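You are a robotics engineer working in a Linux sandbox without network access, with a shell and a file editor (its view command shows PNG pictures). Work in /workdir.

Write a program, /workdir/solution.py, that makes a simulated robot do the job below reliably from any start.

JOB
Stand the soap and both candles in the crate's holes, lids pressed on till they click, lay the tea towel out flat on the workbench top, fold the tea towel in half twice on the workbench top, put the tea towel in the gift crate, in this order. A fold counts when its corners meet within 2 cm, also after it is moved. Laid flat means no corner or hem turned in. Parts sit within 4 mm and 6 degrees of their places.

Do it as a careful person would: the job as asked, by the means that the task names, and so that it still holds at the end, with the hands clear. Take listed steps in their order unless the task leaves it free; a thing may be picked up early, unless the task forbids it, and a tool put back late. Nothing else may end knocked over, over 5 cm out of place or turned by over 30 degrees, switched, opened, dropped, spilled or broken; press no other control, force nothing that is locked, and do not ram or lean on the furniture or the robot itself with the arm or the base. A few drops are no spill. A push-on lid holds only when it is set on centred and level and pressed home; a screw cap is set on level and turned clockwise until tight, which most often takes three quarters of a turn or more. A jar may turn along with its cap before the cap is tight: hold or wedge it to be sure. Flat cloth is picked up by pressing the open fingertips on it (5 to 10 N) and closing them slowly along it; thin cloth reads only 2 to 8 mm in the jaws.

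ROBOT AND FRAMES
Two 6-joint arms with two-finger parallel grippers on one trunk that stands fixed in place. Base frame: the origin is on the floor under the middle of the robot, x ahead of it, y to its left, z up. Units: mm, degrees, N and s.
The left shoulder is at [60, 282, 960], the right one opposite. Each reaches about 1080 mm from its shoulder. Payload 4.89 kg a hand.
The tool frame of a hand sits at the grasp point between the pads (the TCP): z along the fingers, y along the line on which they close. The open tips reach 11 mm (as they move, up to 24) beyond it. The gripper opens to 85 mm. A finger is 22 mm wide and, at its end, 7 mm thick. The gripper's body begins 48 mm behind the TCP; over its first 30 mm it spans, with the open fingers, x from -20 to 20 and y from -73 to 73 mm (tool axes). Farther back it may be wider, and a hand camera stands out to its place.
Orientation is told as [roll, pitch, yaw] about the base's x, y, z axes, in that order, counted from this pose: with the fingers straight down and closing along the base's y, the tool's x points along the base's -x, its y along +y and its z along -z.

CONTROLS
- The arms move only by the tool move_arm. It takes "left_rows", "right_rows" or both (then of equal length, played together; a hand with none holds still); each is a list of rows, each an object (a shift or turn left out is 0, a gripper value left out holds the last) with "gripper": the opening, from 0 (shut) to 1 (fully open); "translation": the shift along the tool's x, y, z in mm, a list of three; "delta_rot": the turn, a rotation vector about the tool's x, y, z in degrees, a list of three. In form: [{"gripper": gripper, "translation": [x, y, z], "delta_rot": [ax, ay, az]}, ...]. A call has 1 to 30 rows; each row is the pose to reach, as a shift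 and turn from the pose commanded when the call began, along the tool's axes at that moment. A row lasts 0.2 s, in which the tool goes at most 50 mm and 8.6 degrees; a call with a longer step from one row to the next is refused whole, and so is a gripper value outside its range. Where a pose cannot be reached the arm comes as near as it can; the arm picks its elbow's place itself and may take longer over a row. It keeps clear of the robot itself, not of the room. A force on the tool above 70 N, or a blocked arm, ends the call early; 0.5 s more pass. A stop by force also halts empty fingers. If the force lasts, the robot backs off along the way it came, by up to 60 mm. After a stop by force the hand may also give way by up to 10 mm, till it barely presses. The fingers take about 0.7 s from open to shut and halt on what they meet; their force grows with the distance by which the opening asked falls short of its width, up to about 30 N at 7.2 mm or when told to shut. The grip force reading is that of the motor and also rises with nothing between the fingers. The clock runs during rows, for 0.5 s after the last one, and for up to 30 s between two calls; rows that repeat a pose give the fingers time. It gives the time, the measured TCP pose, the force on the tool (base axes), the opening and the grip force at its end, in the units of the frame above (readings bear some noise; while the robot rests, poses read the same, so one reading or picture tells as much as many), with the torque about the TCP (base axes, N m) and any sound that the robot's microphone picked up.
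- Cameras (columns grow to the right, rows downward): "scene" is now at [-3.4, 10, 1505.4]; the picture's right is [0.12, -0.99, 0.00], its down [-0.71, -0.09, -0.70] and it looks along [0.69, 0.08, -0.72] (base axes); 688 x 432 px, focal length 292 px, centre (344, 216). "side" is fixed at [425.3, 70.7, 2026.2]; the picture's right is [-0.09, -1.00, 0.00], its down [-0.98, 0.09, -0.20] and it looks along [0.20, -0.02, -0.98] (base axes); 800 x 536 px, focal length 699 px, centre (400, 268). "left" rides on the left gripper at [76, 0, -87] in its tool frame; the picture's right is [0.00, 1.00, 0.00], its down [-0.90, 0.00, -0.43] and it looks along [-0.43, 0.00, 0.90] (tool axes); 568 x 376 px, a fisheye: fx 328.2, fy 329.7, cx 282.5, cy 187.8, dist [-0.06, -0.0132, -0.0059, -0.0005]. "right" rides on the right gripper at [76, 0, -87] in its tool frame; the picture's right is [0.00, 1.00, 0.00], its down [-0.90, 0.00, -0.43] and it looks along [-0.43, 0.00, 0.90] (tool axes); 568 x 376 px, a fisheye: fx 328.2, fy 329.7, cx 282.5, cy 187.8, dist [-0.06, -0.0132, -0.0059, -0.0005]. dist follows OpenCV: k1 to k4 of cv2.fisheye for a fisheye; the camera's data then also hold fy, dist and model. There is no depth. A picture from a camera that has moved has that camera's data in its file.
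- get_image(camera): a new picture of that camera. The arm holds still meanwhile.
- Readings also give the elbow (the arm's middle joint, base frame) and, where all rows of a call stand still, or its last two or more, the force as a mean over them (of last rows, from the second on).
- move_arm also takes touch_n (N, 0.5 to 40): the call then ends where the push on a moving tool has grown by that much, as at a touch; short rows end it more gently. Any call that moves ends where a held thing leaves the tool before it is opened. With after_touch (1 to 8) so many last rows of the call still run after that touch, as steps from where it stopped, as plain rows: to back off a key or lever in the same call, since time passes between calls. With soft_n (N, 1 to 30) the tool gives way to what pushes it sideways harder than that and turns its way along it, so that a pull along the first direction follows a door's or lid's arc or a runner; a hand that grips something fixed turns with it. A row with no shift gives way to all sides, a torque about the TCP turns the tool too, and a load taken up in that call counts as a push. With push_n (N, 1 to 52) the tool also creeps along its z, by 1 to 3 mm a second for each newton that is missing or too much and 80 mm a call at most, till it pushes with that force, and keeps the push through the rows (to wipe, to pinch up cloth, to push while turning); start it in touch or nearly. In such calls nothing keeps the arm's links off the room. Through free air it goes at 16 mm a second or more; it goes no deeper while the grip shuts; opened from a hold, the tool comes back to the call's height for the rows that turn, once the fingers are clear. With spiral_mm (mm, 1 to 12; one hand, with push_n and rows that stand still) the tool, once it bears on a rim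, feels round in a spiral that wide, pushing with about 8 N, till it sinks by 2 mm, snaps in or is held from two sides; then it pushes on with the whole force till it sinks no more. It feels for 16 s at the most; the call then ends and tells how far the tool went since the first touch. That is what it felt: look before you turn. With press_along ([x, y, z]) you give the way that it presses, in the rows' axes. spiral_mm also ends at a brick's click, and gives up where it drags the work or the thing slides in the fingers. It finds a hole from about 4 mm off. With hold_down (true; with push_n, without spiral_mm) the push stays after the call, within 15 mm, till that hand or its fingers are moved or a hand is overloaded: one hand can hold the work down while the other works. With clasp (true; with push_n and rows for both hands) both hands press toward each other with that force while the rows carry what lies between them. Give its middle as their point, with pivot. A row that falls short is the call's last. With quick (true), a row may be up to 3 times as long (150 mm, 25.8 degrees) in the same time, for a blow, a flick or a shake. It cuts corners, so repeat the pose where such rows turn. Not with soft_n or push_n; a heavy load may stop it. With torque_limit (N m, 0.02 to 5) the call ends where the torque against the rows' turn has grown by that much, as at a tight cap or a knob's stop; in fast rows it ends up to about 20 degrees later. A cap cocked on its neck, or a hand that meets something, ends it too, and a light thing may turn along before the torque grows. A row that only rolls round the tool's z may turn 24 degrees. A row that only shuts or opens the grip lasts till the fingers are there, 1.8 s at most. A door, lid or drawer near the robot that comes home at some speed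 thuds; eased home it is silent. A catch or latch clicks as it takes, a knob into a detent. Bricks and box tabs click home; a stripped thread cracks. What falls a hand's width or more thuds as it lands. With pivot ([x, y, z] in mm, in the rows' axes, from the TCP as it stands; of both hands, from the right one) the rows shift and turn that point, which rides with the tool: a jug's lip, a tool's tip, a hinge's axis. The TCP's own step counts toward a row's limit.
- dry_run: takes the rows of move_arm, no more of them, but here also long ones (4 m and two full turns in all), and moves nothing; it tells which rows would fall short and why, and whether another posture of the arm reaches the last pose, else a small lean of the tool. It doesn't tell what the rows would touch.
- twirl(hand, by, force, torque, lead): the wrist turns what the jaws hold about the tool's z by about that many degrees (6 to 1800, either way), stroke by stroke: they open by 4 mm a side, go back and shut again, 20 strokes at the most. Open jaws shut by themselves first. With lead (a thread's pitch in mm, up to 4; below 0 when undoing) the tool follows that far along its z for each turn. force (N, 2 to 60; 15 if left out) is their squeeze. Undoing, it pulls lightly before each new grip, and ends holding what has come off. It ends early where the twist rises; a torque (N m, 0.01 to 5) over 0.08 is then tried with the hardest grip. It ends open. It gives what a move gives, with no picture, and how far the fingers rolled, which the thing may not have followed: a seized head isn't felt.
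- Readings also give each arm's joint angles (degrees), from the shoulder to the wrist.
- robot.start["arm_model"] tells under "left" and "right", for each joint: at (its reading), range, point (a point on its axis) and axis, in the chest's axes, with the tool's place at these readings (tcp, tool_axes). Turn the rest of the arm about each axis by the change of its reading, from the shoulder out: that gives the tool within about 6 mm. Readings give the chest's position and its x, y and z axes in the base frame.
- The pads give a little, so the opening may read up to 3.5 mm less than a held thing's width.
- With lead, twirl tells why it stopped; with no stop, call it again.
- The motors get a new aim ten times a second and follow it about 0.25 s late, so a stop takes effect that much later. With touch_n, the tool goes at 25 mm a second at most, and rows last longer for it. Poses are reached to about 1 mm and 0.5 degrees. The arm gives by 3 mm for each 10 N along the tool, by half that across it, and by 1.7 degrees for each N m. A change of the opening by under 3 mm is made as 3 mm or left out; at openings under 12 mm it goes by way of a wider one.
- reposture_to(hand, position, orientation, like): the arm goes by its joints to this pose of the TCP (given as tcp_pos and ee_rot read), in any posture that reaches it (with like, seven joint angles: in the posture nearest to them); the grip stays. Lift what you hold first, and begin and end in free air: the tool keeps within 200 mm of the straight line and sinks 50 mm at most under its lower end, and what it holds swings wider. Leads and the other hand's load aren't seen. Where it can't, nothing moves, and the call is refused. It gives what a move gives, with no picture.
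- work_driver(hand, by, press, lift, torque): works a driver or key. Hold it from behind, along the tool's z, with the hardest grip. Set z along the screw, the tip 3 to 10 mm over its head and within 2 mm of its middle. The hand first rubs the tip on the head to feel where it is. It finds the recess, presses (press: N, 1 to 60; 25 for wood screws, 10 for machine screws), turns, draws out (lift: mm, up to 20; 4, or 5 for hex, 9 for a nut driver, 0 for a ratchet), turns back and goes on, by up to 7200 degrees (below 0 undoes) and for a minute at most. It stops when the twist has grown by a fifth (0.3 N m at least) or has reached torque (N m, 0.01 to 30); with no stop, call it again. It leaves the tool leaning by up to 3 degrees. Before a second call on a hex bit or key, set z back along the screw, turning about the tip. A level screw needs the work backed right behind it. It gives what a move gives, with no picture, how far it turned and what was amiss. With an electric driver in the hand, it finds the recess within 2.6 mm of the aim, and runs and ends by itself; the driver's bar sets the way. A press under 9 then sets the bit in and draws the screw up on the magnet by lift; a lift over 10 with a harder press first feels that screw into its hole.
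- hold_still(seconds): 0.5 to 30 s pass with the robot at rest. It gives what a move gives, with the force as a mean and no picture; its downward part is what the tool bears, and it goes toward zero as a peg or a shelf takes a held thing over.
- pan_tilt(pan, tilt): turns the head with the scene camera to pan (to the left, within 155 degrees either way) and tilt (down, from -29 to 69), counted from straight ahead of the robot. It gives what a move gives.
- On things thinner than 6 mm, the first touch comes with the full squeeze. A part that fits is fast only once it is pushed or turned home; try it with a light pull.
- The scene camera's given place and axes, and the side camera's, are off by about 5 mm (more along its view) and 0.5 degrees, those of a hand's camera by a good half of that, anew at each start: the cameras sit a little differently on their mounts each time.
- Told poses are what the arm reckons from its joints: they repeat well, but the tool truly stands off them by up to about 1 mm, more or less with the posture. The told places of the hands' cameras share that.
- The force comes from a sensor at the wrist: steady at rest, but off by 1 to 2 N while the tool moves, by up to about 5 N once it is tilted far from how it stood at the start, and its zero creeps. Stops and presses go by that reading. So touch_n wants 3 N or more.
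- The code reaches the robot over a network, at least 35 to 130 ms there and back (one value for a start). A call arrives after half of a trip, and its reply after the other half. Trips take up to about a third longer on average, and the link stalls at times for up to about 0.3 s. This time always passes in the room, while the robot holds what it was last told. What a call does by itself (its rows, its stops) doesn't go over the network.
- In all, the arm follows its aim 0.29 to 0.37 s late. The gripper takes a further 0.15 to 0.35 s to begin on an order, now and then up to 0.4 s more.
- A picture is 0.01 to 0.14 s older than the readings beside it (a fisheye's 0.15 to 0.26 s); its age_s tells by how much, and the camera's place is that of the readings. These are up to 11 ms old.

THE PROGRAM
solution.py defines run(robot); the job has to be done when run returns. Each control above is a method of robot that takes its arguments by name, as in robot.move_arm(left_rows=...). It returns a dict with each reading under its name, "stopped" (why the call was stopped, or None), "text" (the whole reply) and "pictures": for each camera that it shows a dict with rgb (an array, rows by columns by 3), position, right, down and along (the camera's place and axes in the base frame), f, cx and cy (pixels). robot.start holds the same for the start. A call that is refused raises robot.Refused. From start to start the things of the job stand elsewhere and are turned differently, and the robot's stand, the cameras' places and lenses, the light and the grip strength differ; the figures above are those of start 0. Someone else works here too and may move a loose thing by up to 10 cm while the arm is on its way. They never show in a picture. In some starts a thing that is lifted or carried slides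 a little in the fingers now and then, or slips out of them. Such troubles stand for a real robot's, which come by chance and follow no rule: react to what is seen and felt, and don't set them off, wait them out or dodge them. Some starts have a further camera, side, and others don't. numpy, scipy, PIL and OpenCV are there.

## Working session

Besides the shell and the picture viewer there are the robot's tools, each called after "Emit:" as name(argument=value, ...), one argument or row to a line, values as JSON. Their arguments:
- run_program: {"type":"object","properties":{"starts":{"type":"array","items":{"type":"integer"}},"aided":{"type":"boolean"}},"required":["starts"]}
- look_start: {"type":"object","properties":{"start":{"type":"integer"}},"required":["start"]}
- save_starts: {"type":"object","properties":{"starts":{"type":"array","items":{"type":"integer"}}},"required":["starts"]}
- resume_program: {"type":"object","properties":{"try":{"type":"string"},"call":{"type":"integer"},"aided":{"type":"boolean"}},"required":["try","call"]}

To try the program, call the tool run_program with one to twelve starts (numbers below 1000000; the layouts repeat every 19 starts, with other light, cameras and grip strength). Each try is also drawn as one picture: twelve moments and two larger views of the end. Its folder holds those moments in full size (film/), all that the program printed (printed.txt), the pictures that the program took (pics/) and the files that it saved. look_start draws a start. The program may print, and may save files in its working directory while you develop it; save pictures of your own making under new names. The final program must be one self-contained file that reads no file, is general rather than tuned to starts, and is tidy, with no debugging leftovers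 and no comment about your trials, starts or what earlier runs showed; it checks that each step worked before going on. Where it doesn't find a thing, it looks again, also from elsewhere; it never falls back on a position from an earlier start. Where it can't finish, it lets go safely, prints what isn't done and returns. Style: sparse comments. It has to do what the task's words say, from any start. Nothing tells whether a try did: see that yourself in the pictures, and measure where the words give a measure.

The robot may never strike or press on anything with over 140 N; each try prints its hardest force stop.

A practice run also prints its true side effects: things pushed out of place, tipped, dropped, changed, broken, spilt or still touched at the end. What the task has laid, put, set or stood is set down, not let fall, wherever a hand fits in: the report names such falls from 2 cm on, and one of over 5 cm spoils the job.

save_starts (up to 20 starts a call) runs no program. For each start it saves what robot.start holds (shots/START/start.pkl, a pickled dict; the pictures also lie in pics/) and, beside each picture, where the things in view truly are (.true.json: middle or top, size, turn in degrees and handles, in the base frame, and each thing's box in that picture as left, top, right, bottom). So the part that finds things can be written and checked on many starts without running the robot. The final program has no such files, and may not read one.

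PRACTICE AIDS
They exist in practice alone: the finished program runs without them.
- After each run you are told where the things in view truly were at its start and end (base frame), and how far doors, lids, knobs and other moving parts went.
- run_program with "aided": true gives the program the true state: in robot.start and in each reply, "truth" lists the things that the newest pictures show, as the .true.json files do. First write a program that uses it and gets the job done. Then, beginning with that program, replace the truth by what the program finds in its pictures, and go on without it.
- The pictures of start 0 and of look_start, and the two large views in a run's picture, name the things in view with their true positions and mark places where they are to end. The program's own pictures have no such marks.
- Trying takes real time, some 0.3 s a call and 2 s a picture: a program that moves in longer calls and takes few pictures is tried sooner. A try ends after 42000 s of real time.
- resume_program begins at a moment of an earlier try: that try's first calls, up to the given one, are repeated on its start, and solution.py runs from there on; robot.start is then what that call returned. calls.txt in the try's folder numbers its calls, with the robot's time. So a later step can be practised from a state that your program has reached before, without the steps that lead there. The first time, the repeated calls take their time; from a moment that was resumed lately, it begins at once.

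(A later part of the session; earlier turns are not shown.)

View /workdir/viz/scenes_a.png

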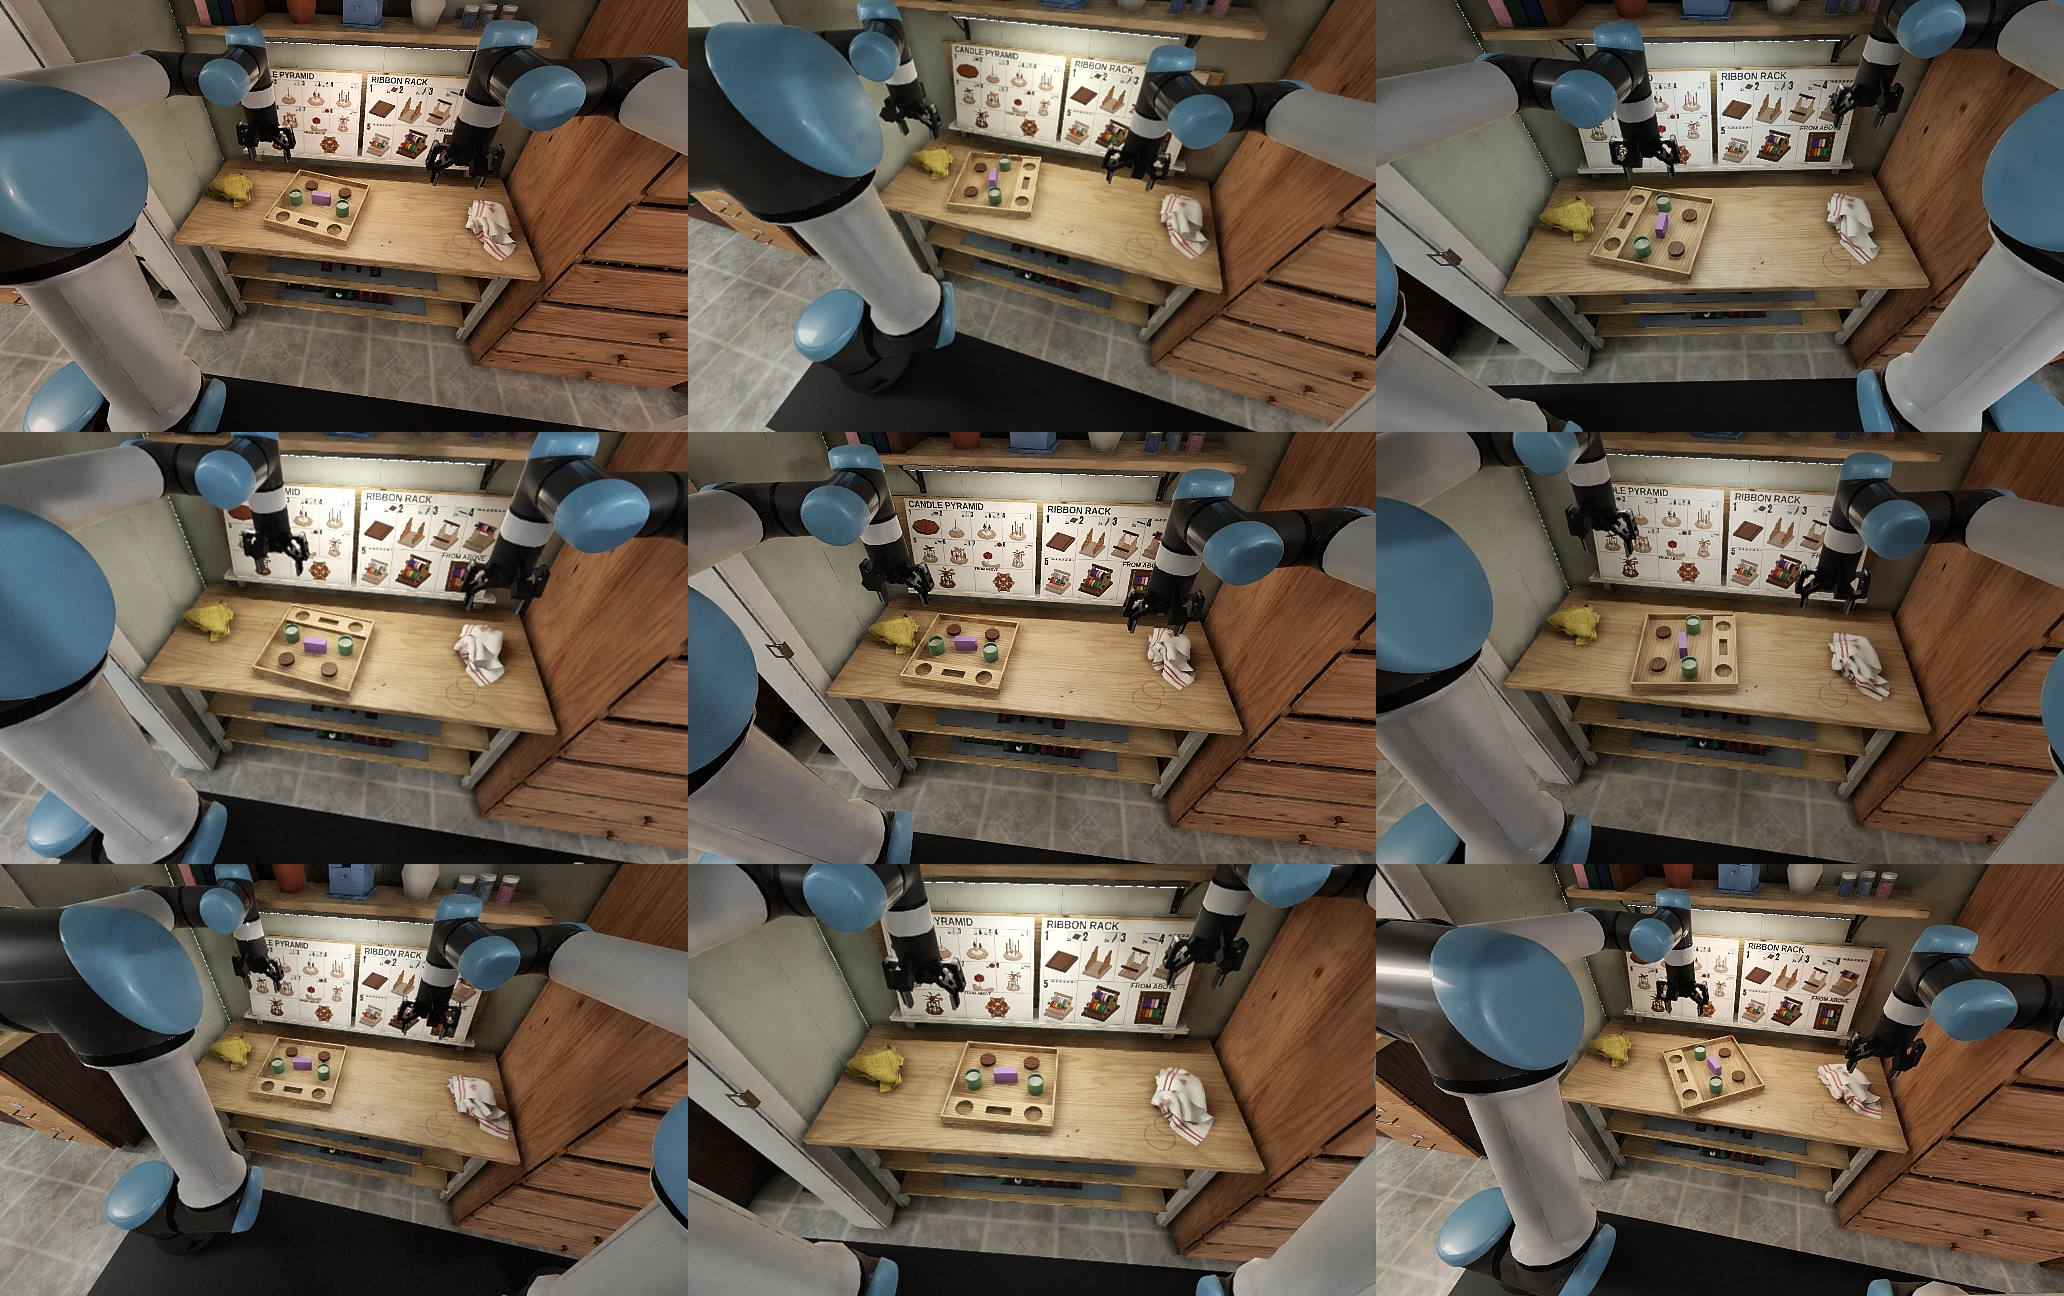

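View /workdir/viz/scenes_b.png

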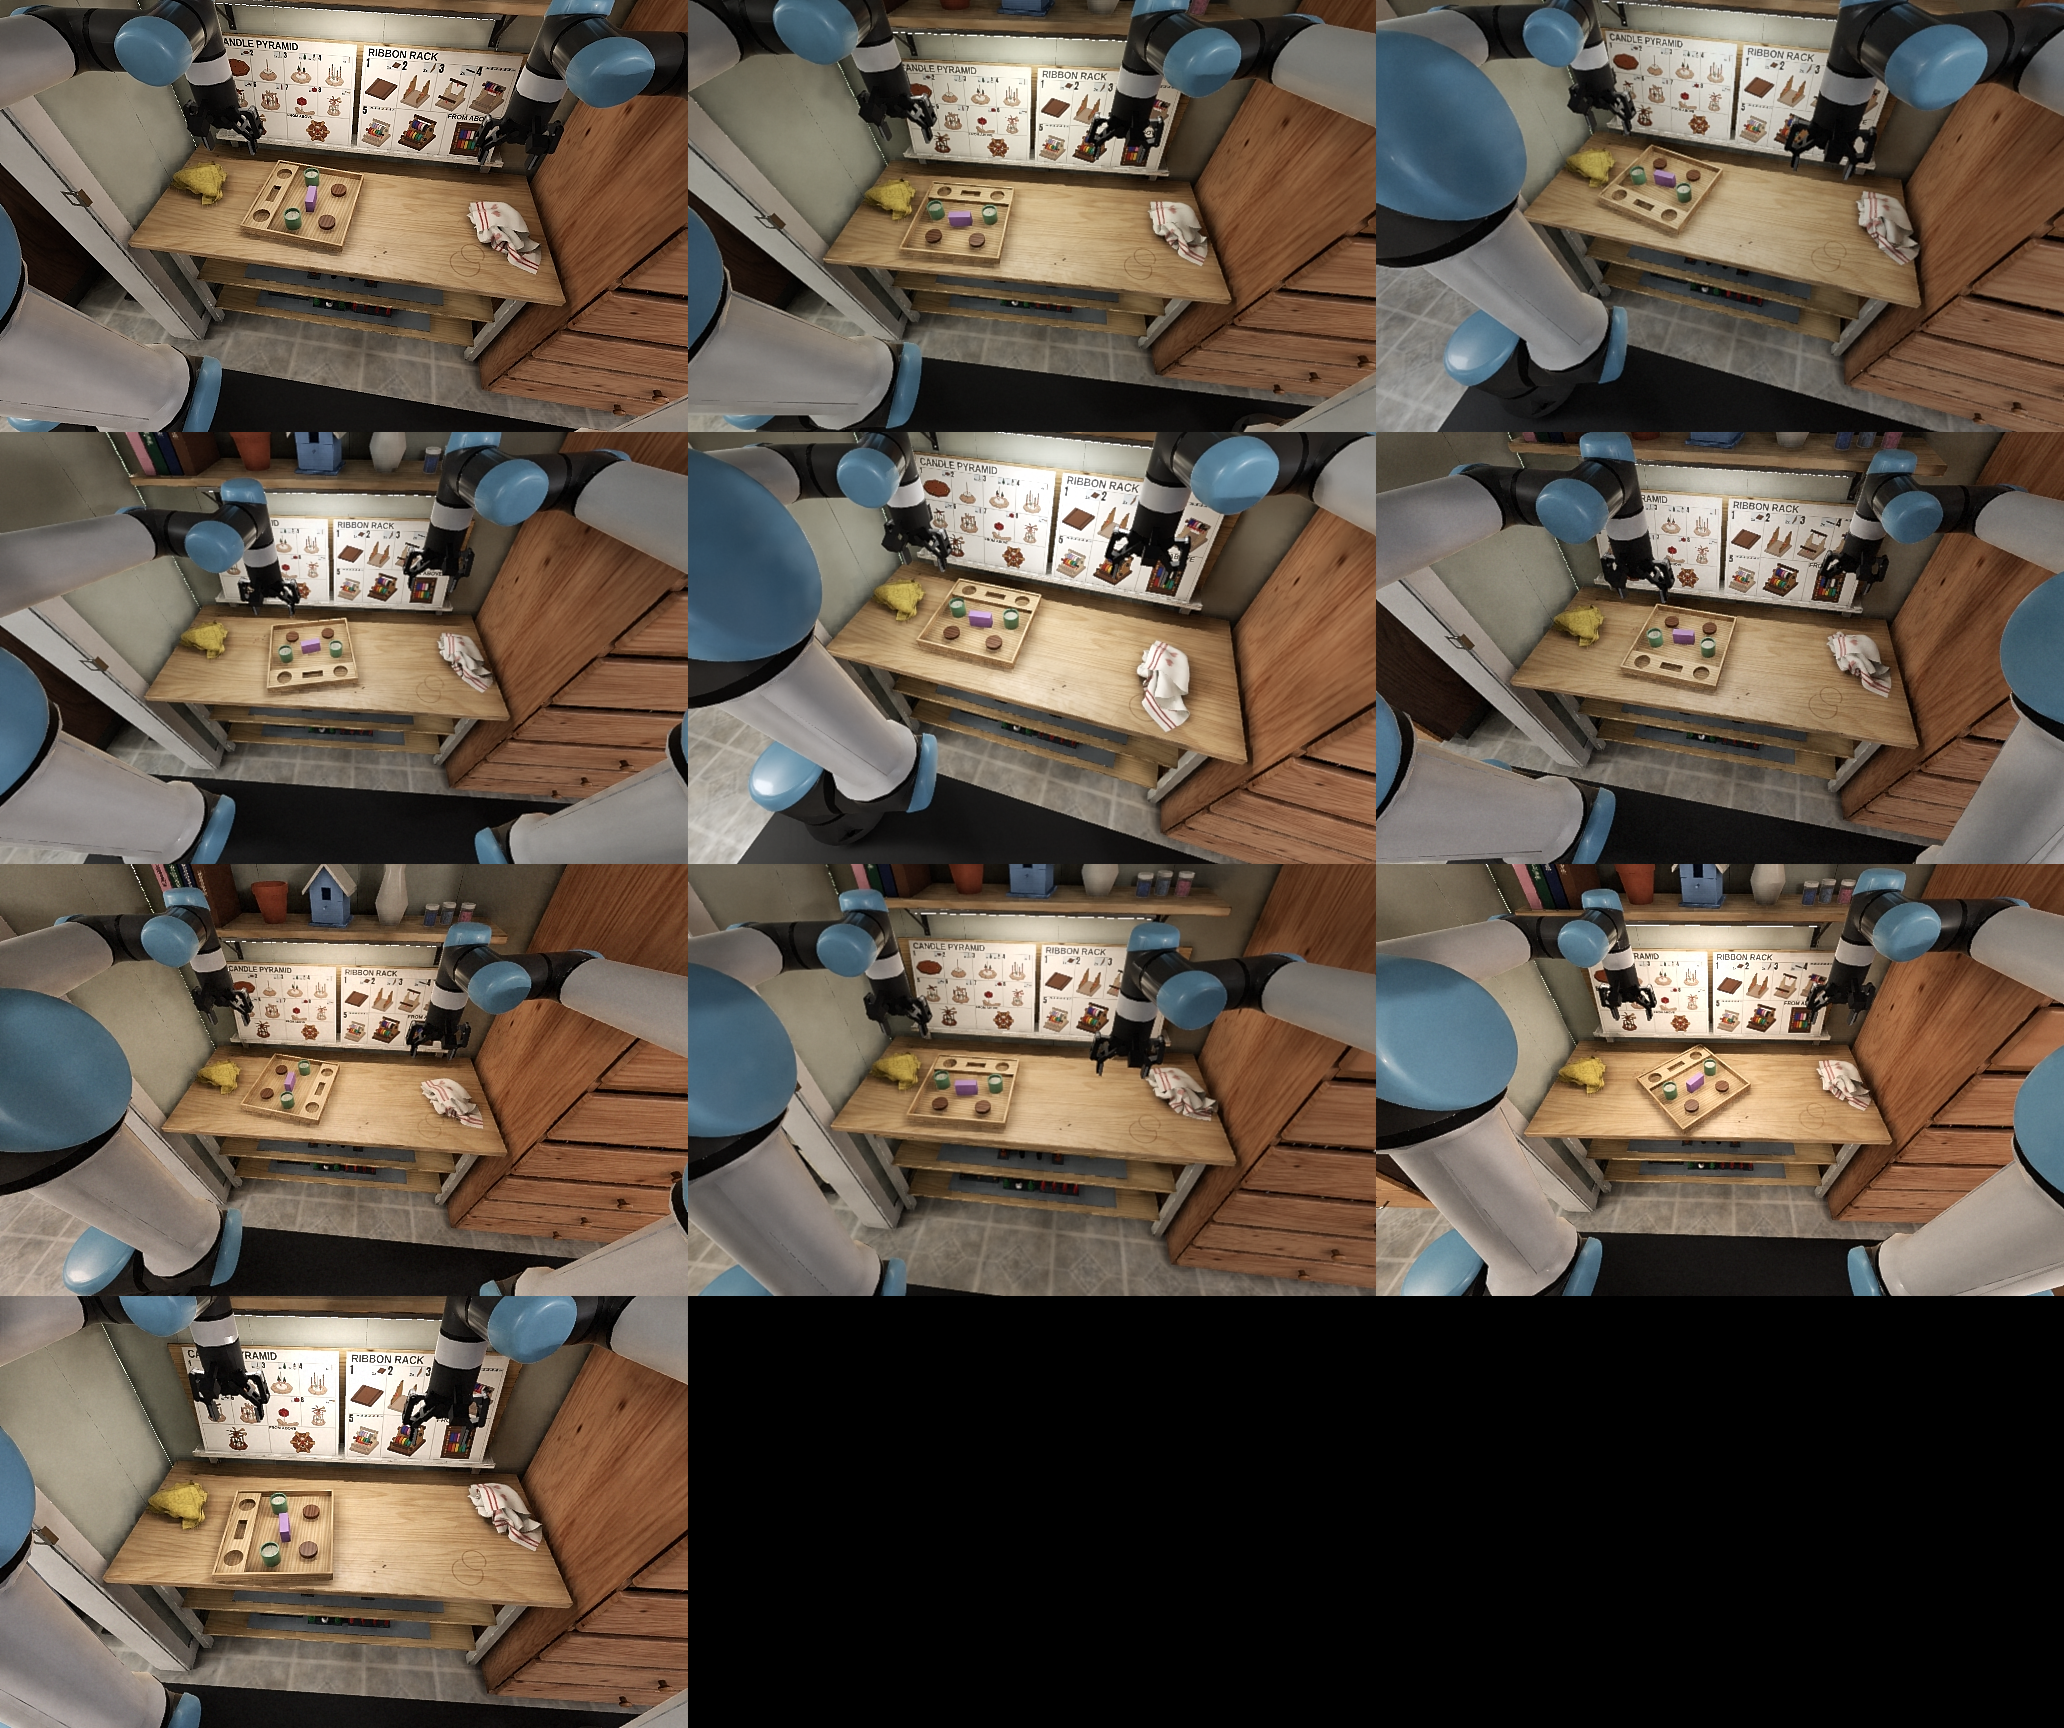

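```bash
cd /workdir; cat > dev/crops.py <<'E'
from PIL import Image, ImageDraw
import json,numpy as np
W=Image.new('RGB',(400*5,400*4))
def proj(c,P):
    d=np.array(P,float)-c['position']
    return c['cx']+c['f']*d@c['right']/(d@c['along']),c['cy']+c['f']*d@c['down']/(d@c['along'])
for s in range(19):
    T=json.load(open(f'shots/{s}/pics/000_side.true.json'))['things']
    c=json.load(open(f'shots/{s}/pics/000_side.json'))
    t=[t for t in T if t['name']=='tea towel']
    if not t: continue
    t=t[0]
    print(s,t['centre'],(np.array(t['own_corners'])-[*t['centre'][:2],740]).tolist())
    b=t['box'];cx,cy=(b[0]+b[2])//2,(b[1]+b[3])//2
    im=Image.open(f'shots/{s}/pics/000_side.png').crop((cx-100,cy-100,cx+100,cy+100)).resize((400,400),Image.BICUBIC)
    d=ImageDraw.Draw(im)
    for i,p in enumerate(t['own_corners']):
        u,v=proj(c,p);u=(u-cx+100)*2;v=(v-cy+100)*2
        d.ellipse((u-4,v-4,u+4,v+4),outline='blue');d.text((u+5,v),str(i),fill='blue')
    d.text((3,3),str(s),fill='yellow')
    W.paste(im,((s%5)*400,(s//5)*400))
W.save('viz/towels.png')
E
python3 dev/crops.py
```

```text
0 [767.0, -413.0, 762.0] [[-30.0, -22.0, 1.0], [108.0, 20.0, 1.0], [-6.0, 60.0, 32.0], [-160.0, -13.0, 1.0]]
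1 [760.0, -271.0, 762.0] [[-15.0, -35.0, 1.0], [110.0, 39.0, 1.0], [-20.0, 67.0, 23.0], [-165.0, -35.0, 1.0]]
2 [647.0, -420.0, 765.0] [[-24.0, -13.0, 1.0], [113.0, 17.0, 1.0], [-11.0, 71.0, 37.0], [-168.0, -1.0, 1.0]]
3 [733.0, -318.0, 764.0] [[-30.0, -20.0, 1.0], [111.0, 3.0, 1.0], [22.0, 61.0, 24.0], [-155.0, 12.0, 1.0]]
4 [789.0, -335.0, 765.0] [[-32.0, -20.0, 1.0], [111.0, 18.0, 1.0], [-4.0, 62.0, 29.0], [-156.0, -12.0, 1.0]]
5 [722.0, -316.0, 763.0] [[-13.0, -27.0, 1.0], [112.0, 45.0, 1.0], [-31.0, 58.0, 37.0], [-137.0, -58.0, 1.0]]
6 [619.0, -313.0, 764.0] [[-1.0, -38.0, 1.0], [91.0, 73.0, 1.0], [-30.0, 61.0, 17.0], [-138.0, -98.0, 1.0]]
7 [622.0, -367.0, 764.0] [[-27.0, -22.0, 1.0], [117.0, 22.0, 1.0], [-2.0, 65.0, 36.0], [-156.0, -18.0, 1.0]]
8 [735.0, -319.0, 765.0] [[-6.0, -34.0, 1.0], [82.0, 85.0, 1.0], [-45.0, 45.0, 28.0], [-121.0, -108.0, 1.0]]
9 [668.0, -346.0, 764.0] [[-19.0, -29.0, 1.0], [90.0, 70.0, 1.0], [-29.0, 63.0, 21.0], [-136.0, -84.0, 1.0]]
10 [657.0, -373.0, 764.0] [[-18.0, -34.0, 1.0], [98.0, 50.0, 1.0], [-20.0, 65.0, 22.0], [-144.0, -60.0, 1.0]]
11 [721.0, -302.0, 763.0] [[-16.0, -22.0, 1.0], [109.0, 50.0, 1.0], [-35.0, 59.0, 35.0], [-150.0, -49.0, 1.0]]
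12 [652.0, -380.0, 763.0] [[-23.0, -26.0, 1.0], [102.0, 48.0, 1.0], [-22.0, 64.0, 33.0], [-155.0, -45.0, 1.0]]
13 [602.0, -181.0, 763.0] [[-30.0, -20.0, 1.0], [115.0, 25.0, 1.0], [-17.0, 61.0, 37.0], [-170.0, -20.0, 1.0]]
14 [684.0, -299.0, 765.0] [[-6.0, -32.0, 1.0], [85.0, 76.0, 1.0], [-31.0, 62.0, 23.0], [-136.0, -84.0, 1.0]]
15 [668.0, -328.0, 765.0] [[-13.0, -28.0, 1.0], [75.0, 89.0, 1.0], [-48.0, 40.0, 41.0], [-116.0, -106.0, 1.0]]
16 [819.0, -371.0, 763.0] [[-18.0, -24.0, 1.0], [97.0, 70.0, 1.0], [-39.0, 59.0, 32.0], [-115.0, -87.0, 1.0]]
17 [715.0, -431.0, 765.0] [[-18.0, -29.0, 1.0], [108.0, 44.0, 1.0], [-36.0, 60.0, 32.0], [-137.0, -56.0, 1.0]]
18 [714.0, -426.0, 764.0] [[-15.0, -28.0, 1.0], [96.0, 66.0, 1.0], [-43.0, 52.0, 37.0], [-148.0, -69.0, 1.0]]
```

View /workdir/viz/towels.png

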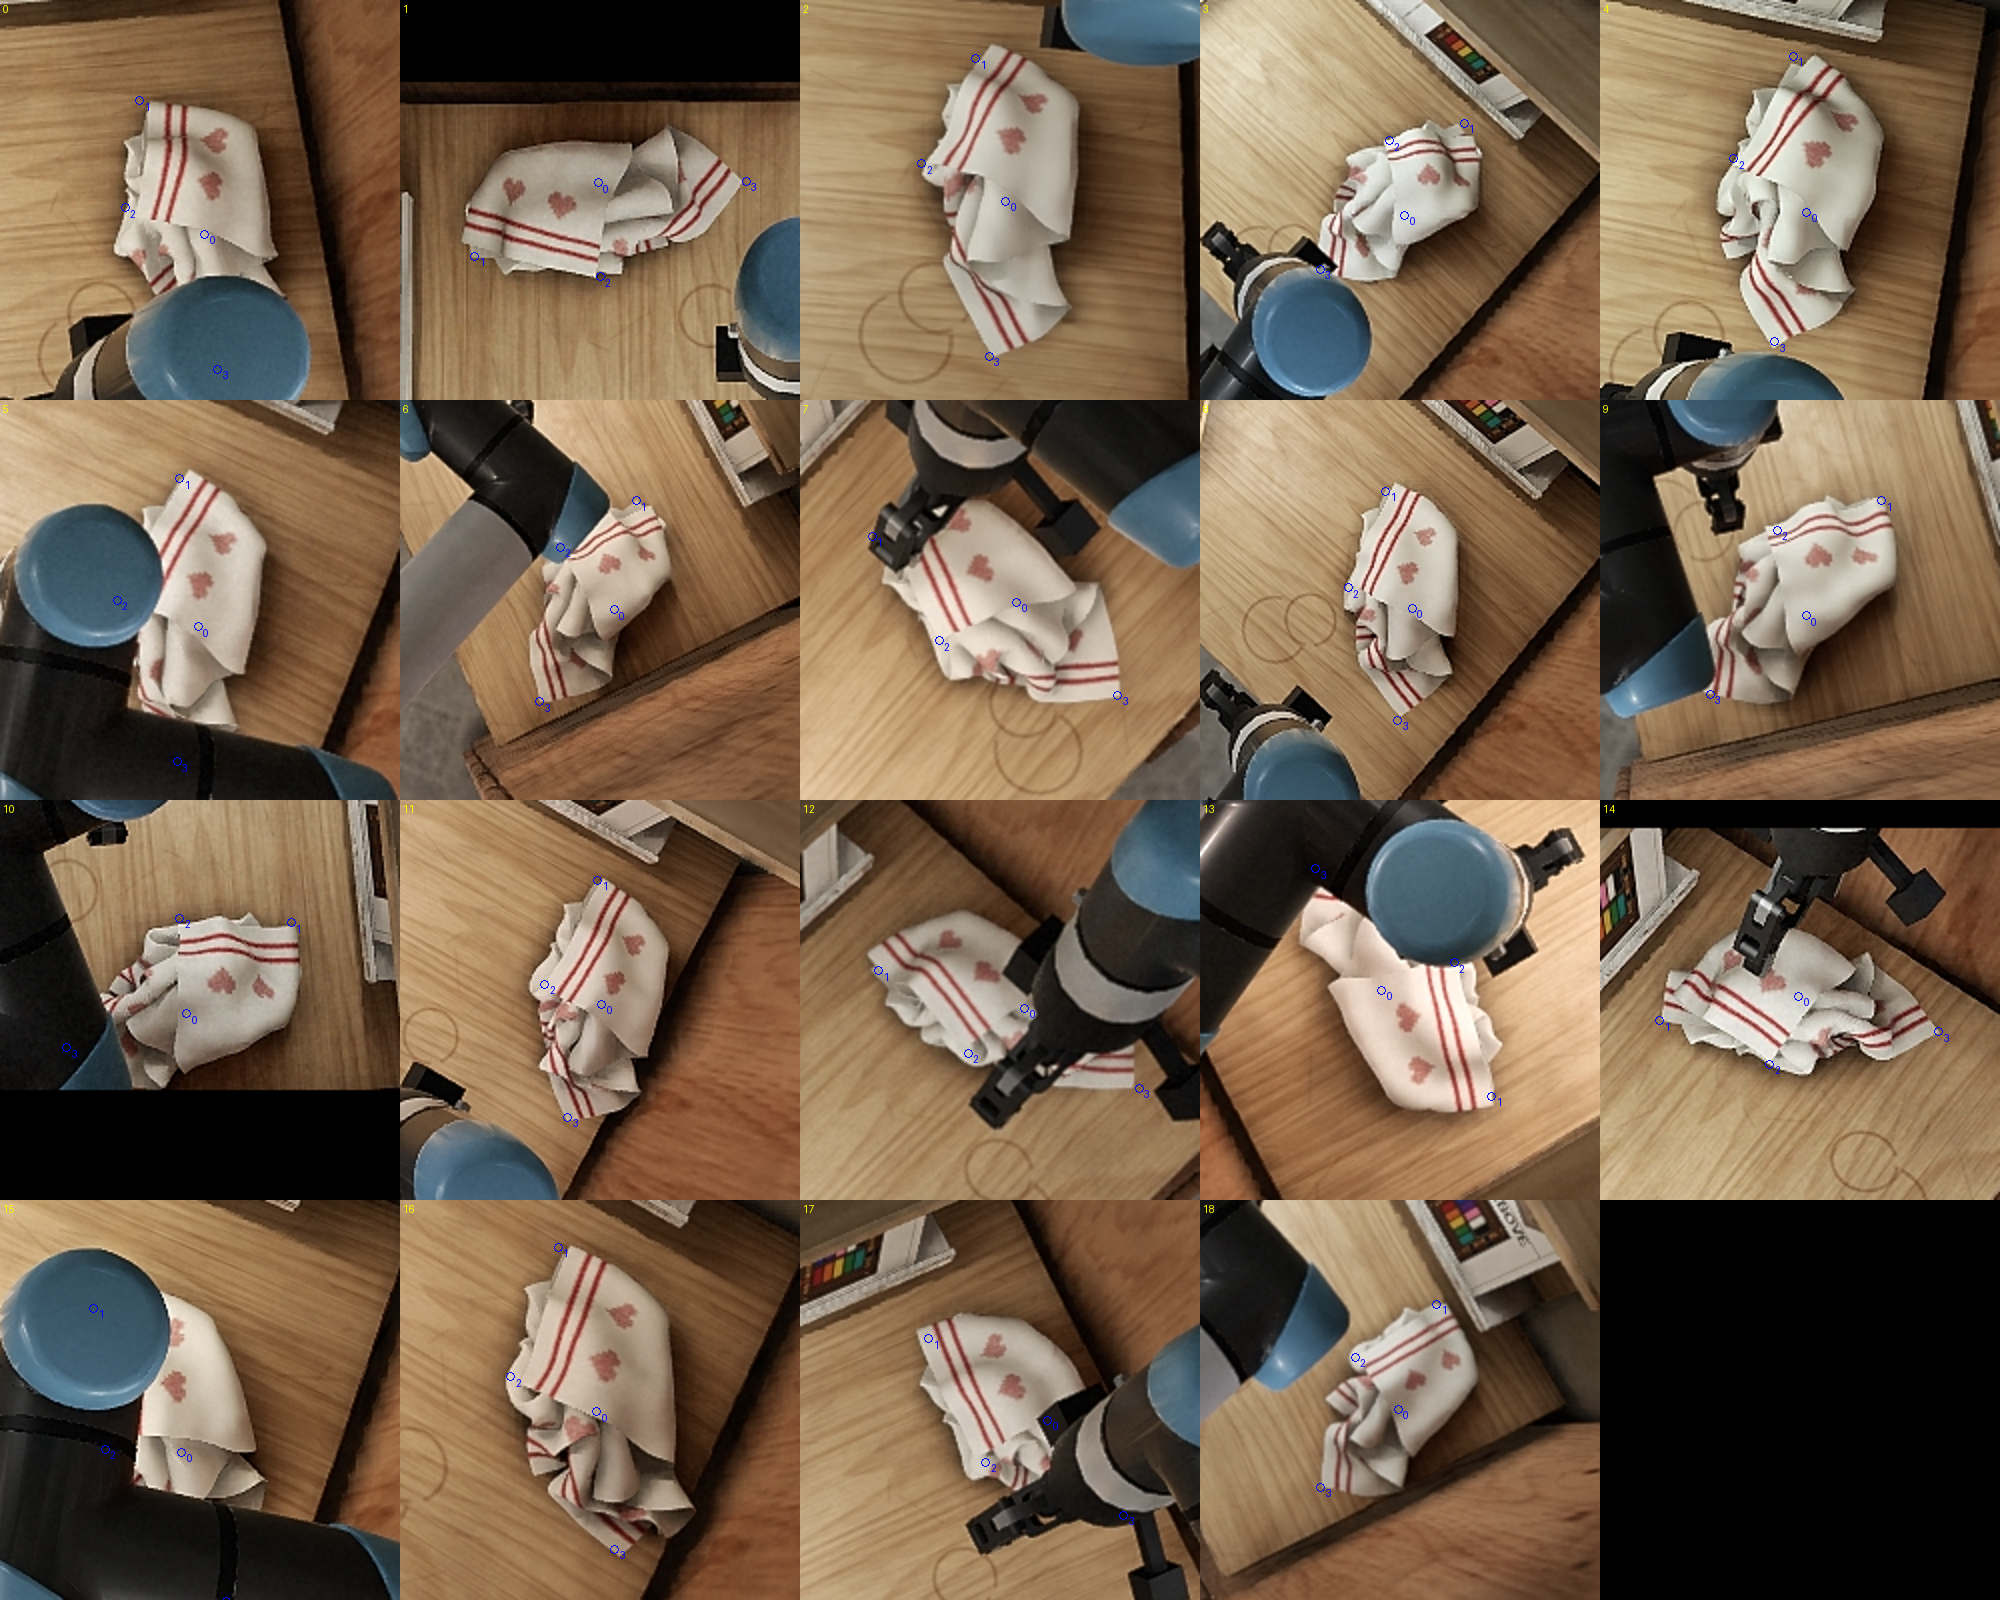

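```bash
cd /workdir; cat > dev/base0.py <<'E'
import math, time, json
import numpy as np
import cv2
from scipy.spatial.transform import Rotation as Rot, Slerp

DOWN = np.diag([-1.0, 1.0, -1.0])
def rpy(r=0,p=0,y=0): return Rot.from_euler('xyz',[r,p,y],degrees=True).as_matrix()@DOWN
class Bot:
    def __init__(s, robot):
        s.r=robot; s.last=robot.start
    def pose(s,h):
        return np.array(s.last[h+'_tcp_pos'],float), rpy(*s.last[h+'_ee_rot'])
    def call(s,name,**kw):
        t=time.time()
        out=getattr(s.r,name)(**kw)
        if 'left_tcp_pos' in out: s.last=out
        s.dt=time.time()-t
        return out
    def show(s,tag,hs=('left','right')):
        o=s.last
        print(tag,'t',o.get('t'),'real %.1f'%s.dt,'stopped',o.get('stopped'),*[(h,o[h+'_tcp_pos'],o[h+'_ee_rot'],o[h+'_wrist_force'],o[h+'_finger_gap'],o[h+'_grip_force']) for h in hs],flush=True)
    def go(s,left=None,right=None,step=40,astep=8,n=None,**kw):
        """left/right: (pos,R,grip)"""
        tg={h:v for h,v in (('left',left),('right',right)) if v is not None}
        st={h:s.pose(h) for h in tg}
        N=1
        for h,(p,R,g) in tg.items():
            p0,R0=st[h]
            if R is None: R=R0; tg[h]=(p,R,g)
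            N=max(N,math.ceil(np.linalg.norm(np.array(p)-p0)/step),math.ceil(np.degrees(Rot.from_matrix(R0.T@R).magnitude())/astep))
        if n: N=max(N,n)
        k=0
        while k<N:
            m=min(30,N-k); a={}
            for h,(p,R,g) in tg.items():
                p0,R0=st[h]; pc,Rc=s.pose(h); rv=Rot.from_matrix(R0.T@R).as_rotvec(); rows=[]
                for i in range(k+1,k+m+1):
                    f=i/N; pi=p0+(np.array(p)-p0)*f; Ri=R0@Rot.from_rotvec(rv*f).as_matrix()
                    row=dict(translation=(Rc.T@(pi-pc)).tolist(),delta_rot=Rot.from_matrix(Rc.T@Ri).as_rotvec(degrees=True).tolist())
                    if g is not None: row['gripper']=g
                    rows.append(row)
                a[h+'_rows']=rows
            o=s.call('move_arm',**a,**kw); k+=m
            if o['stopped']: break
        return o
    def grip(s,h,g,n=1,**kw):
        return s.call('move_arm',**{h+'_rows':[dict(gripper=g)]*n},**kw)
    def thing(s,name,o=None):
        o=o or s.last
        return [t for t in o.get('truth',[]) if t['name']==name]
E
cat dev/base0.py - > solution.py <<'E'

def run(robot):
    b=Bot(robot)
    print(type(robot.start['truth']), str(robot.start['truth'])[:600])
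    print([a for a in dir(robot) if not a.startswith('_')])
    o=b.go(left=([700,190,950],rpy(),1),right=([720,-380,980],rpy(),1)); b.show('go')
    print(o['text']); print(list(o.keys())); print(list(o['pictures']))
    o=b.call('get_image',camera='left'); print(b.dt,o['text'],list(o.keys()))
    o=b.call('get_image',camera='right'); print(b.dt)
    o=b.go(left=([400,420,1000],rpy(),1),right=([400,-330,1000],rpy(),1)); b.show('go')
    for pan,tilt in ((-45,20),(45,20),(0,15),(-90,25),(90,25),(0,45)):
        o=b.call('pan_tilt',pan=pan,tilt=tilt); print(b.dt,list(o['pictures']),o['t'])
        if 'scene' not in o['pictures']: b.call('get_image',camera='scene')
    o=b.call('dry_run',right_rows=[dict(translation=[-300,0,200])]); print(o)
    o=b.call('hold_still',seconds=10); b.show('hold')
E
```

```text
(no output)
```

Emit:
run_program(
  starts=[0],
  aided=true,
)

```text
start 0: the program ran to its end; ended at 29 s after 18 calls; force stops 0; side effects: none; picture: runs/002_start0/film.png
truly, at the start (base frame, mm): green potted candle middle [751.0, 101.0, 770.0], turned 78.0 degrees; green potted candle middle [788.0, 281.0, 770.0], turned 78.0 degrees; purple soap bar middle [796.0, 186.0, 770.0], turned 86.0 degrees; wooden candle lid middle [850.0, 103.0, 756.0], turned 78.0 degrees; wooden candle lid middle [879.0, 240.0, 756.0], turned 78.0 degrees; tea towel middle [767.0, -413.0, 762.0], its own corners [[737.0, -435.0, 741.0], [875.0, -393.0, 741.0], [761.0, -353.0, 772.0], [607.0, -426.0, 741.0]], 18% lying open; workbench top top [798.0, 60.0, 740.0], turned -90.0 degrees; gift crate top [815.0, 182.0, 746.0], turned 78.0 degrees; gift crate middle [781.0, 189.0, 756.0], turned 78.0 degrees; candle pyramid leaflet middle [1001.0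, 280.0, 991.0], turned -90.0 degrees; yellow baby t-shirt middle [828.0, 550.0, 763.0], its own corners (two of the hem, then the upper outer ends) [[884.0, 501.0, 775.0], [732.0, 500.0, 742.0], [814.0, 646.0, 741.0], [903.0, 518.0, 767.0]], the middle of its top edge [895.0, 505.0, 742.0], 25% lying open
truly, at the end (base frame, mm): green potted candle middle [751.0, 101.0, 770.0], turned 78.0 degrees; green potted candle middle [788.0, 281.0, 770.0], turned 78.0 degrees; purple soap bar middle [796.0, 186.0, 770.0], turned 86.0 degrees; wooden candle lid middle [850.0, 103.0, 756.0], turned 78.0 degrees; wooden candle lid middle [879.0, 240.0, 756.0], turned 78.0 degrees; tea towel middle [767.0, -413.0, 762.0], its own corners [[737.0, -435.0, 741.0], [875.0, -393.0, 741.0], [761.0, -353.0, 772.0], [607.0, -426.0, 741.0]], 18% lying open; workbench top top [798.0, 60.0, 740.0], turned -90.0 degrees; gift crate top [815.0, 182.0, 746.0], turned 78.0 degrees
n, tilt: [6.9, 45.7]
['stopped', 'text', 't', 'left_tcp_pos', 'left_ee_rot', 'left_wrist_force', 'left_wrist_torque', 'left_finger_gap', 'left_grip_force', 'left_joint angles', 'left_elbow', 'right_tcp_pos', 'right_ee_rot', 'right_wrist_force', 'right_wrist_torque', 'right_finger_gap', 'right_grip_force', 'right_joint angles', 'right_elbow', "left joints allow a turn about the tool's z of", "right joints allow a turn about the tool's z of", 'chest position', 'chest axes', 'head pan, tilt', 'truth', 'pictures']
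[]
0.8727197647094727 taken ['stopped', 'text', 'taken', 'truth', 'pictures']
0.6942267417907715
go t 5.2 real 2.0 stopped None ('left', [400.4, 419.6, 999.0], [-0.1, -0.1, 0.0], [-0.3, -0.4, 0.9], 85.1, 0.0) ('right', [399.1, -329.4, 998.5], [-0.1, -0.1, 0.0], [0.3, -0.5, 0.5], 85.1, 0.0)
1.1220731735229492 [] 6.8
1.3619177341461182 [] 8.9
1.0223376750946045 [] 10.5
1.3882465362548828 [] 12.7
1.8965415954589844 [] 15.9
1.1660411357879639 [] 18.0
{'stopped': None, 'text': 'every row is in reach', 'every row is in reach': '', 'truth': [{'name': 'green potted candle', 'centre': [751.0, 101.0, 770.0], 'size': [50.0, 50.0, 48.0], 'yaw': 78.0, 'tilt': 0, 'foot_top_z': [746.0, 794.0]}, {'name': 'green potted candle', 'centre': [788.0, 281.0, 770.0], 'size': [50.0, 50.0, 48.0], 'yaw': 78.0, 'tilt': 0, 'foot_top_z': [746.0, 794.0]}, {'name': 'purple soap bar', 'centre': [796.0, 186.0, 770.0], 'size': [70.0, 25.0, 48.0], 'yaw': 86.0, 'tilt': 0, 'foot_top_z': [746.0, 794.0]}, {'name': 'wooden candle lid', 'centre': [850.0, 103.0, 756.0], 'size': [51.0, 51.0, 20.0], 'yaw': 78.0, 'tilt': 0, 'foot_top_z': [746.0, 766.0]}, {'name': 'wooden candle lid', 'centre': [879.0, 240.0, 756.0], 'size': [51.0, 51.0, 20.0], 'yaw': 78.0, 'tilt': 0, 'foot_top_z': [746.0, 766.0]}, {'name': 'tea towel', 'centre': [767.0, -413.0, 762.0], 'corners': [[649.0, -476.0, 744.0], [850.0, -468.0, 764.0], [883.0, -395.0, 742.0], [607.0, -426.0, 741.0]], 'top_z': 806.0, 'own_corners': [[737.0, -435.0, 741.0], [875.0, -393.0, 741.0], [761.0, -353.0, 772.0], [607.0, -426.0, 741.0]], 'lies_open': 0.18}, {'name': 'workbench top', 'top': [798.0, 60.0, 740.0], 'size': [1180.0, 459.0], 'yaw': -90.0}, {'name': 'gift crate', 'top': [815.0, 182.0, 746.0], 'size': [290.0, 218.0], 'yaw': 78.0}], 'pictures': {}}
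hold t 28.6 real 7.6 stopped None ('left', [400.0, 420.3, 999.2], [0.0, 0.0, 0.0], [-0.4, -1.2, 0.9], 85.1, 0.0) ('right', [399.6, -329.4, 998.4], [-0.1, 0.0, 0.0], [0.5, -0.3, 0.6], 85.1, 0.1)
```

```bash
cd /workdir; ls -R runs/002_start0; cat runs/002_start0/calls.txt; head -c 3500 runs/002_start0/printed.txt
cat > dev/mont.py <<'E'
import sys,glob
from PIL import Image, ImageDraw
def mont(files,out,cols=3,scale=1.0):
    ims=[Image.open(f).convert('RGB') for f in files]
    w=int(max(i.width for i in ims)*scale);h=int(max(i.height for i in ims)*scale)
    W=Image.new('RGB',(w*min(cols,len(ims)),h*((len(ims)+cols-1)//cols)))
    for k,(i,f) in enumerate(zip(ims,files)):
        i=i.resize((int(i.width*scale),int(i.height*scale)),Image.BICUBIC)
        ImageDraw.Draw(i).text((3,3),f.split('/')[-1],fill='cyan')
        W.paste(i,((k%cols)*w,(k//cols)*h))
    W.save(out)
if __name__=='__main__':
    mont(sys.argv[4:],sys.argv[1],int(sys.argv[2]),float(sys.argv[3]))
E
python3 dev/mont.py viz/m.png 3 1 runs/002_start0/pics/*.png
```

```text
runs/002_start0:
calls.txt
film
film.png
pics
printed.txt
solution.py

runs/002_start0/film:
00_0s.png
01_5s.png
02_7s.png
03_7s.png
04_9s.png
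05_11s.png
06_13s.png
07_16s.png
08_18s.png
09_18s.png
10_29s.png
11_29s.png

runs/002_start0/pics:
000_left.json
000_left.png
000_right.json
000_right.png
000_scene.json
000_scene.png
000_side.json
000_side.png
002_left.json
002_left.png
003_right.json
003_right.png
007_scene.json
007_scene.png
009_scene.json
009_scene.png
011_scene.json
011_scene.png
013_scene.json
013_scene.png
015_scene.json
015_scene.png
017_scene.json
017_scene.png
1 2.3 s move_arm
2 2.3 s get_image
3 2.4 s get_image
4 5.2 s move_arm
5 6.8 s pan_tilt
6 6.8 s get_image
7 8.9 s pan_tilt
8 9.0 s get_image
9 10.5 s pan_tilt
10 10.6 s get_image
11 12.7 s pan_tilt
12 12.7 s get_image
13 15.9 s pan_tilt
14 15.9 s get_image
15 18.0 s pan_tilt
16 18.0 s get_image
17 18.1 s dry_run
18 28.6 s hold_still
<class 'list'> [{'name': 'green potted candle', 'centre': [751.0, 101.0, 770.0], 'size': [50.0, 50.0, 48.0], 'yaw': 78.0, 'tilt': 0, 'foot_top_z': [746.0, 794.0]}, {'name': 'green potted candle', 'centre': [788.0, 281.0, 770.0], 'size': [50.0, 50.0, 48.0], 'yaw': 78.0, 'tilt': 0, 'foot_top_z': [746.0, 794.0]}, {'name': 'purple soap bar', 'centre': [796.0, 186.0, 770.0], 'size': [70.0, 25.0, 48.0], 'yaw': 86.0, 'tilt': 0, 'foot_top_z': [746.0, 794.0]}, {'name': 'wooden candle lid', 'centre': [850.0, 103.0, 756.0], 'size': [51.0, 51.0, 20.0], 'yaw': 78.0, 'tilt': 0, 'foot_top_z': [746.0, 766.0]}, {'name': 'woo
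['Refused', 'start']
go t 2.3 real 1.9 stopped None ('left', [699.8, 189.8, 950.6], [0.0, 0.0, 0.0], [-0.7, -0.1, 0.3], 85.1, 0.0) ('right', [720.9, -380.3, 981.1], [0.0, 0.1, 0.0], [0.0, 0.0, 0.3], 85.1, 0.1)
t: 2.3
left_tcp_pos: [699.8, 189.8, 950.6]
left_ee_rot: [0.0, 0.0, 0.0]
left_wrist_force: [-0.7, -0.1, 0.3]
left_wrist_torque: [0.0, -0.1, 0.01]
left_finger_gap: 85.1
left_grip_force: 0.0
left_joint angles: [8.4, 28.3, 0.0, 82.9, 111.2, 90.0, 8.4]
left_elbow: [257.9, 383.9, 1334.0]
right_tcp_pos: [720.9, -380.3, 981.1]
right_ee_rot: [0.0, 0.1, 0.0]
right_wrist_force: [0.0, 0.0, 0.3]
right_wrist_torque: [-0.02, 0.01, 0.0]
right_finger_gap: 85.1
right_grip_force: 0.1
right_joint angles: [-8.2, 24.6, 0.0, 83.7, 108.3, 90.0, -8.3]
right_elbow: [235.9, -437.9, 1345.9]
left joints allow a turn about the tool's z of: [180.0, -160.0]
right joints allow a turn about the tool's z of: [180.0, -160.0]
chest position: [-0.3, 0.1, 960.0]
chest axes: [[1.0, -0.0001, 0.0002], [0.0001, 1.0, -0.0001], [-0.0002, 0.0001, 1.0]]
head pan, tilt: [6.9, 45.7]
['stopped', 'text', 't', 'left_tcp_pos', 'left_ee_rot', 'left_wrist_force', 'left_wrist_torque', 'left_finger_gap', 'left_grip_force', 'left_joint angles', 'left_elbow', 'right_tcp_pos', 'right_ee_rot', 'right_wrist_force', 'right_wrist_torque', 'right_finger_gap', 'right_grip_force', 'right_joint angles', 'right_elbow', "left joints allow a turn about the tool's z of", "right joints allow a turn about the tool's z of", 'chest position', 'chest axes', 'head pan, tilt', 'truth', 'pictures']
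[]
0.8727197647094727 taken ['stopped', 'text', 'taken', 'truth', 'pictures']
0.6942267417907715
go t 5.2 real 2.0 stopped None ('left', [400.4, 419.6, 999.0], [-0.1, -0.1, 0.0], [-0.3, -0.4, 0.9], 85.1, 0.0) ('right', [399.1, -329.4, 998.5], [-0.1, -0.1, 0.0], [0.3, -0.5, 0.5], 85.1, 0.0)
1.1220731735229492 [] 6.8
1.3619177341461182 [] 8.9
1.0223376750946045 [] 10.5
1.3882465362548828 [] 12.7
1.8965415954589844 [] 15.9
1.1660411357879639 [] 18.0
{'stopped': None, 'text': 'every row is in reach', 'every row is in reach': '', 'truth': [{'name': 'green potted candle', 'centre': [751.0, 101.0, 770.0], 'size': [50.0, 50.0, 48.0], 'yaw': 78.0, 'tilt': 0, 'foot_top_z': [746.0, 794.0]}, {'name': 'green potted candle', 'centre': [788.0, 281.0, 770.0], 'size': [50.0, 50.0, 48.0], 'yaw': 78.0, 'tilt': 0, 'foot_top_z': [746.0, 794.0]}, {'name': 'purple soap bar', 'centre': [796.0, 186.0, 770.0], 'size': [70.0, 25.0, 48.0], 'yaw': 86.0, 'tilt': 0, 'foot_top_z': [746.0, 794.0]}, {'name': 'wooden candle lid', 'centre': [850.0, 103.0, 756.0], 'size': [51.0, 51.0, 20.0], 'yaw': 78.0, 'tilt': 0, 'foot_top_z': [746.0, 766.0]}, {'name': 'wooden candle lid', 'centre': [879.0, 240.0, 756.0], 'size': [51.0, 51.0, 20.0], 'yaw': 78.0, 'tilt': 0, 'foot_top_z': [746.0, 766.0]}, {'name': 'tea towel', 'centre': [767.0, -413.0, 762.0], 'co
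```

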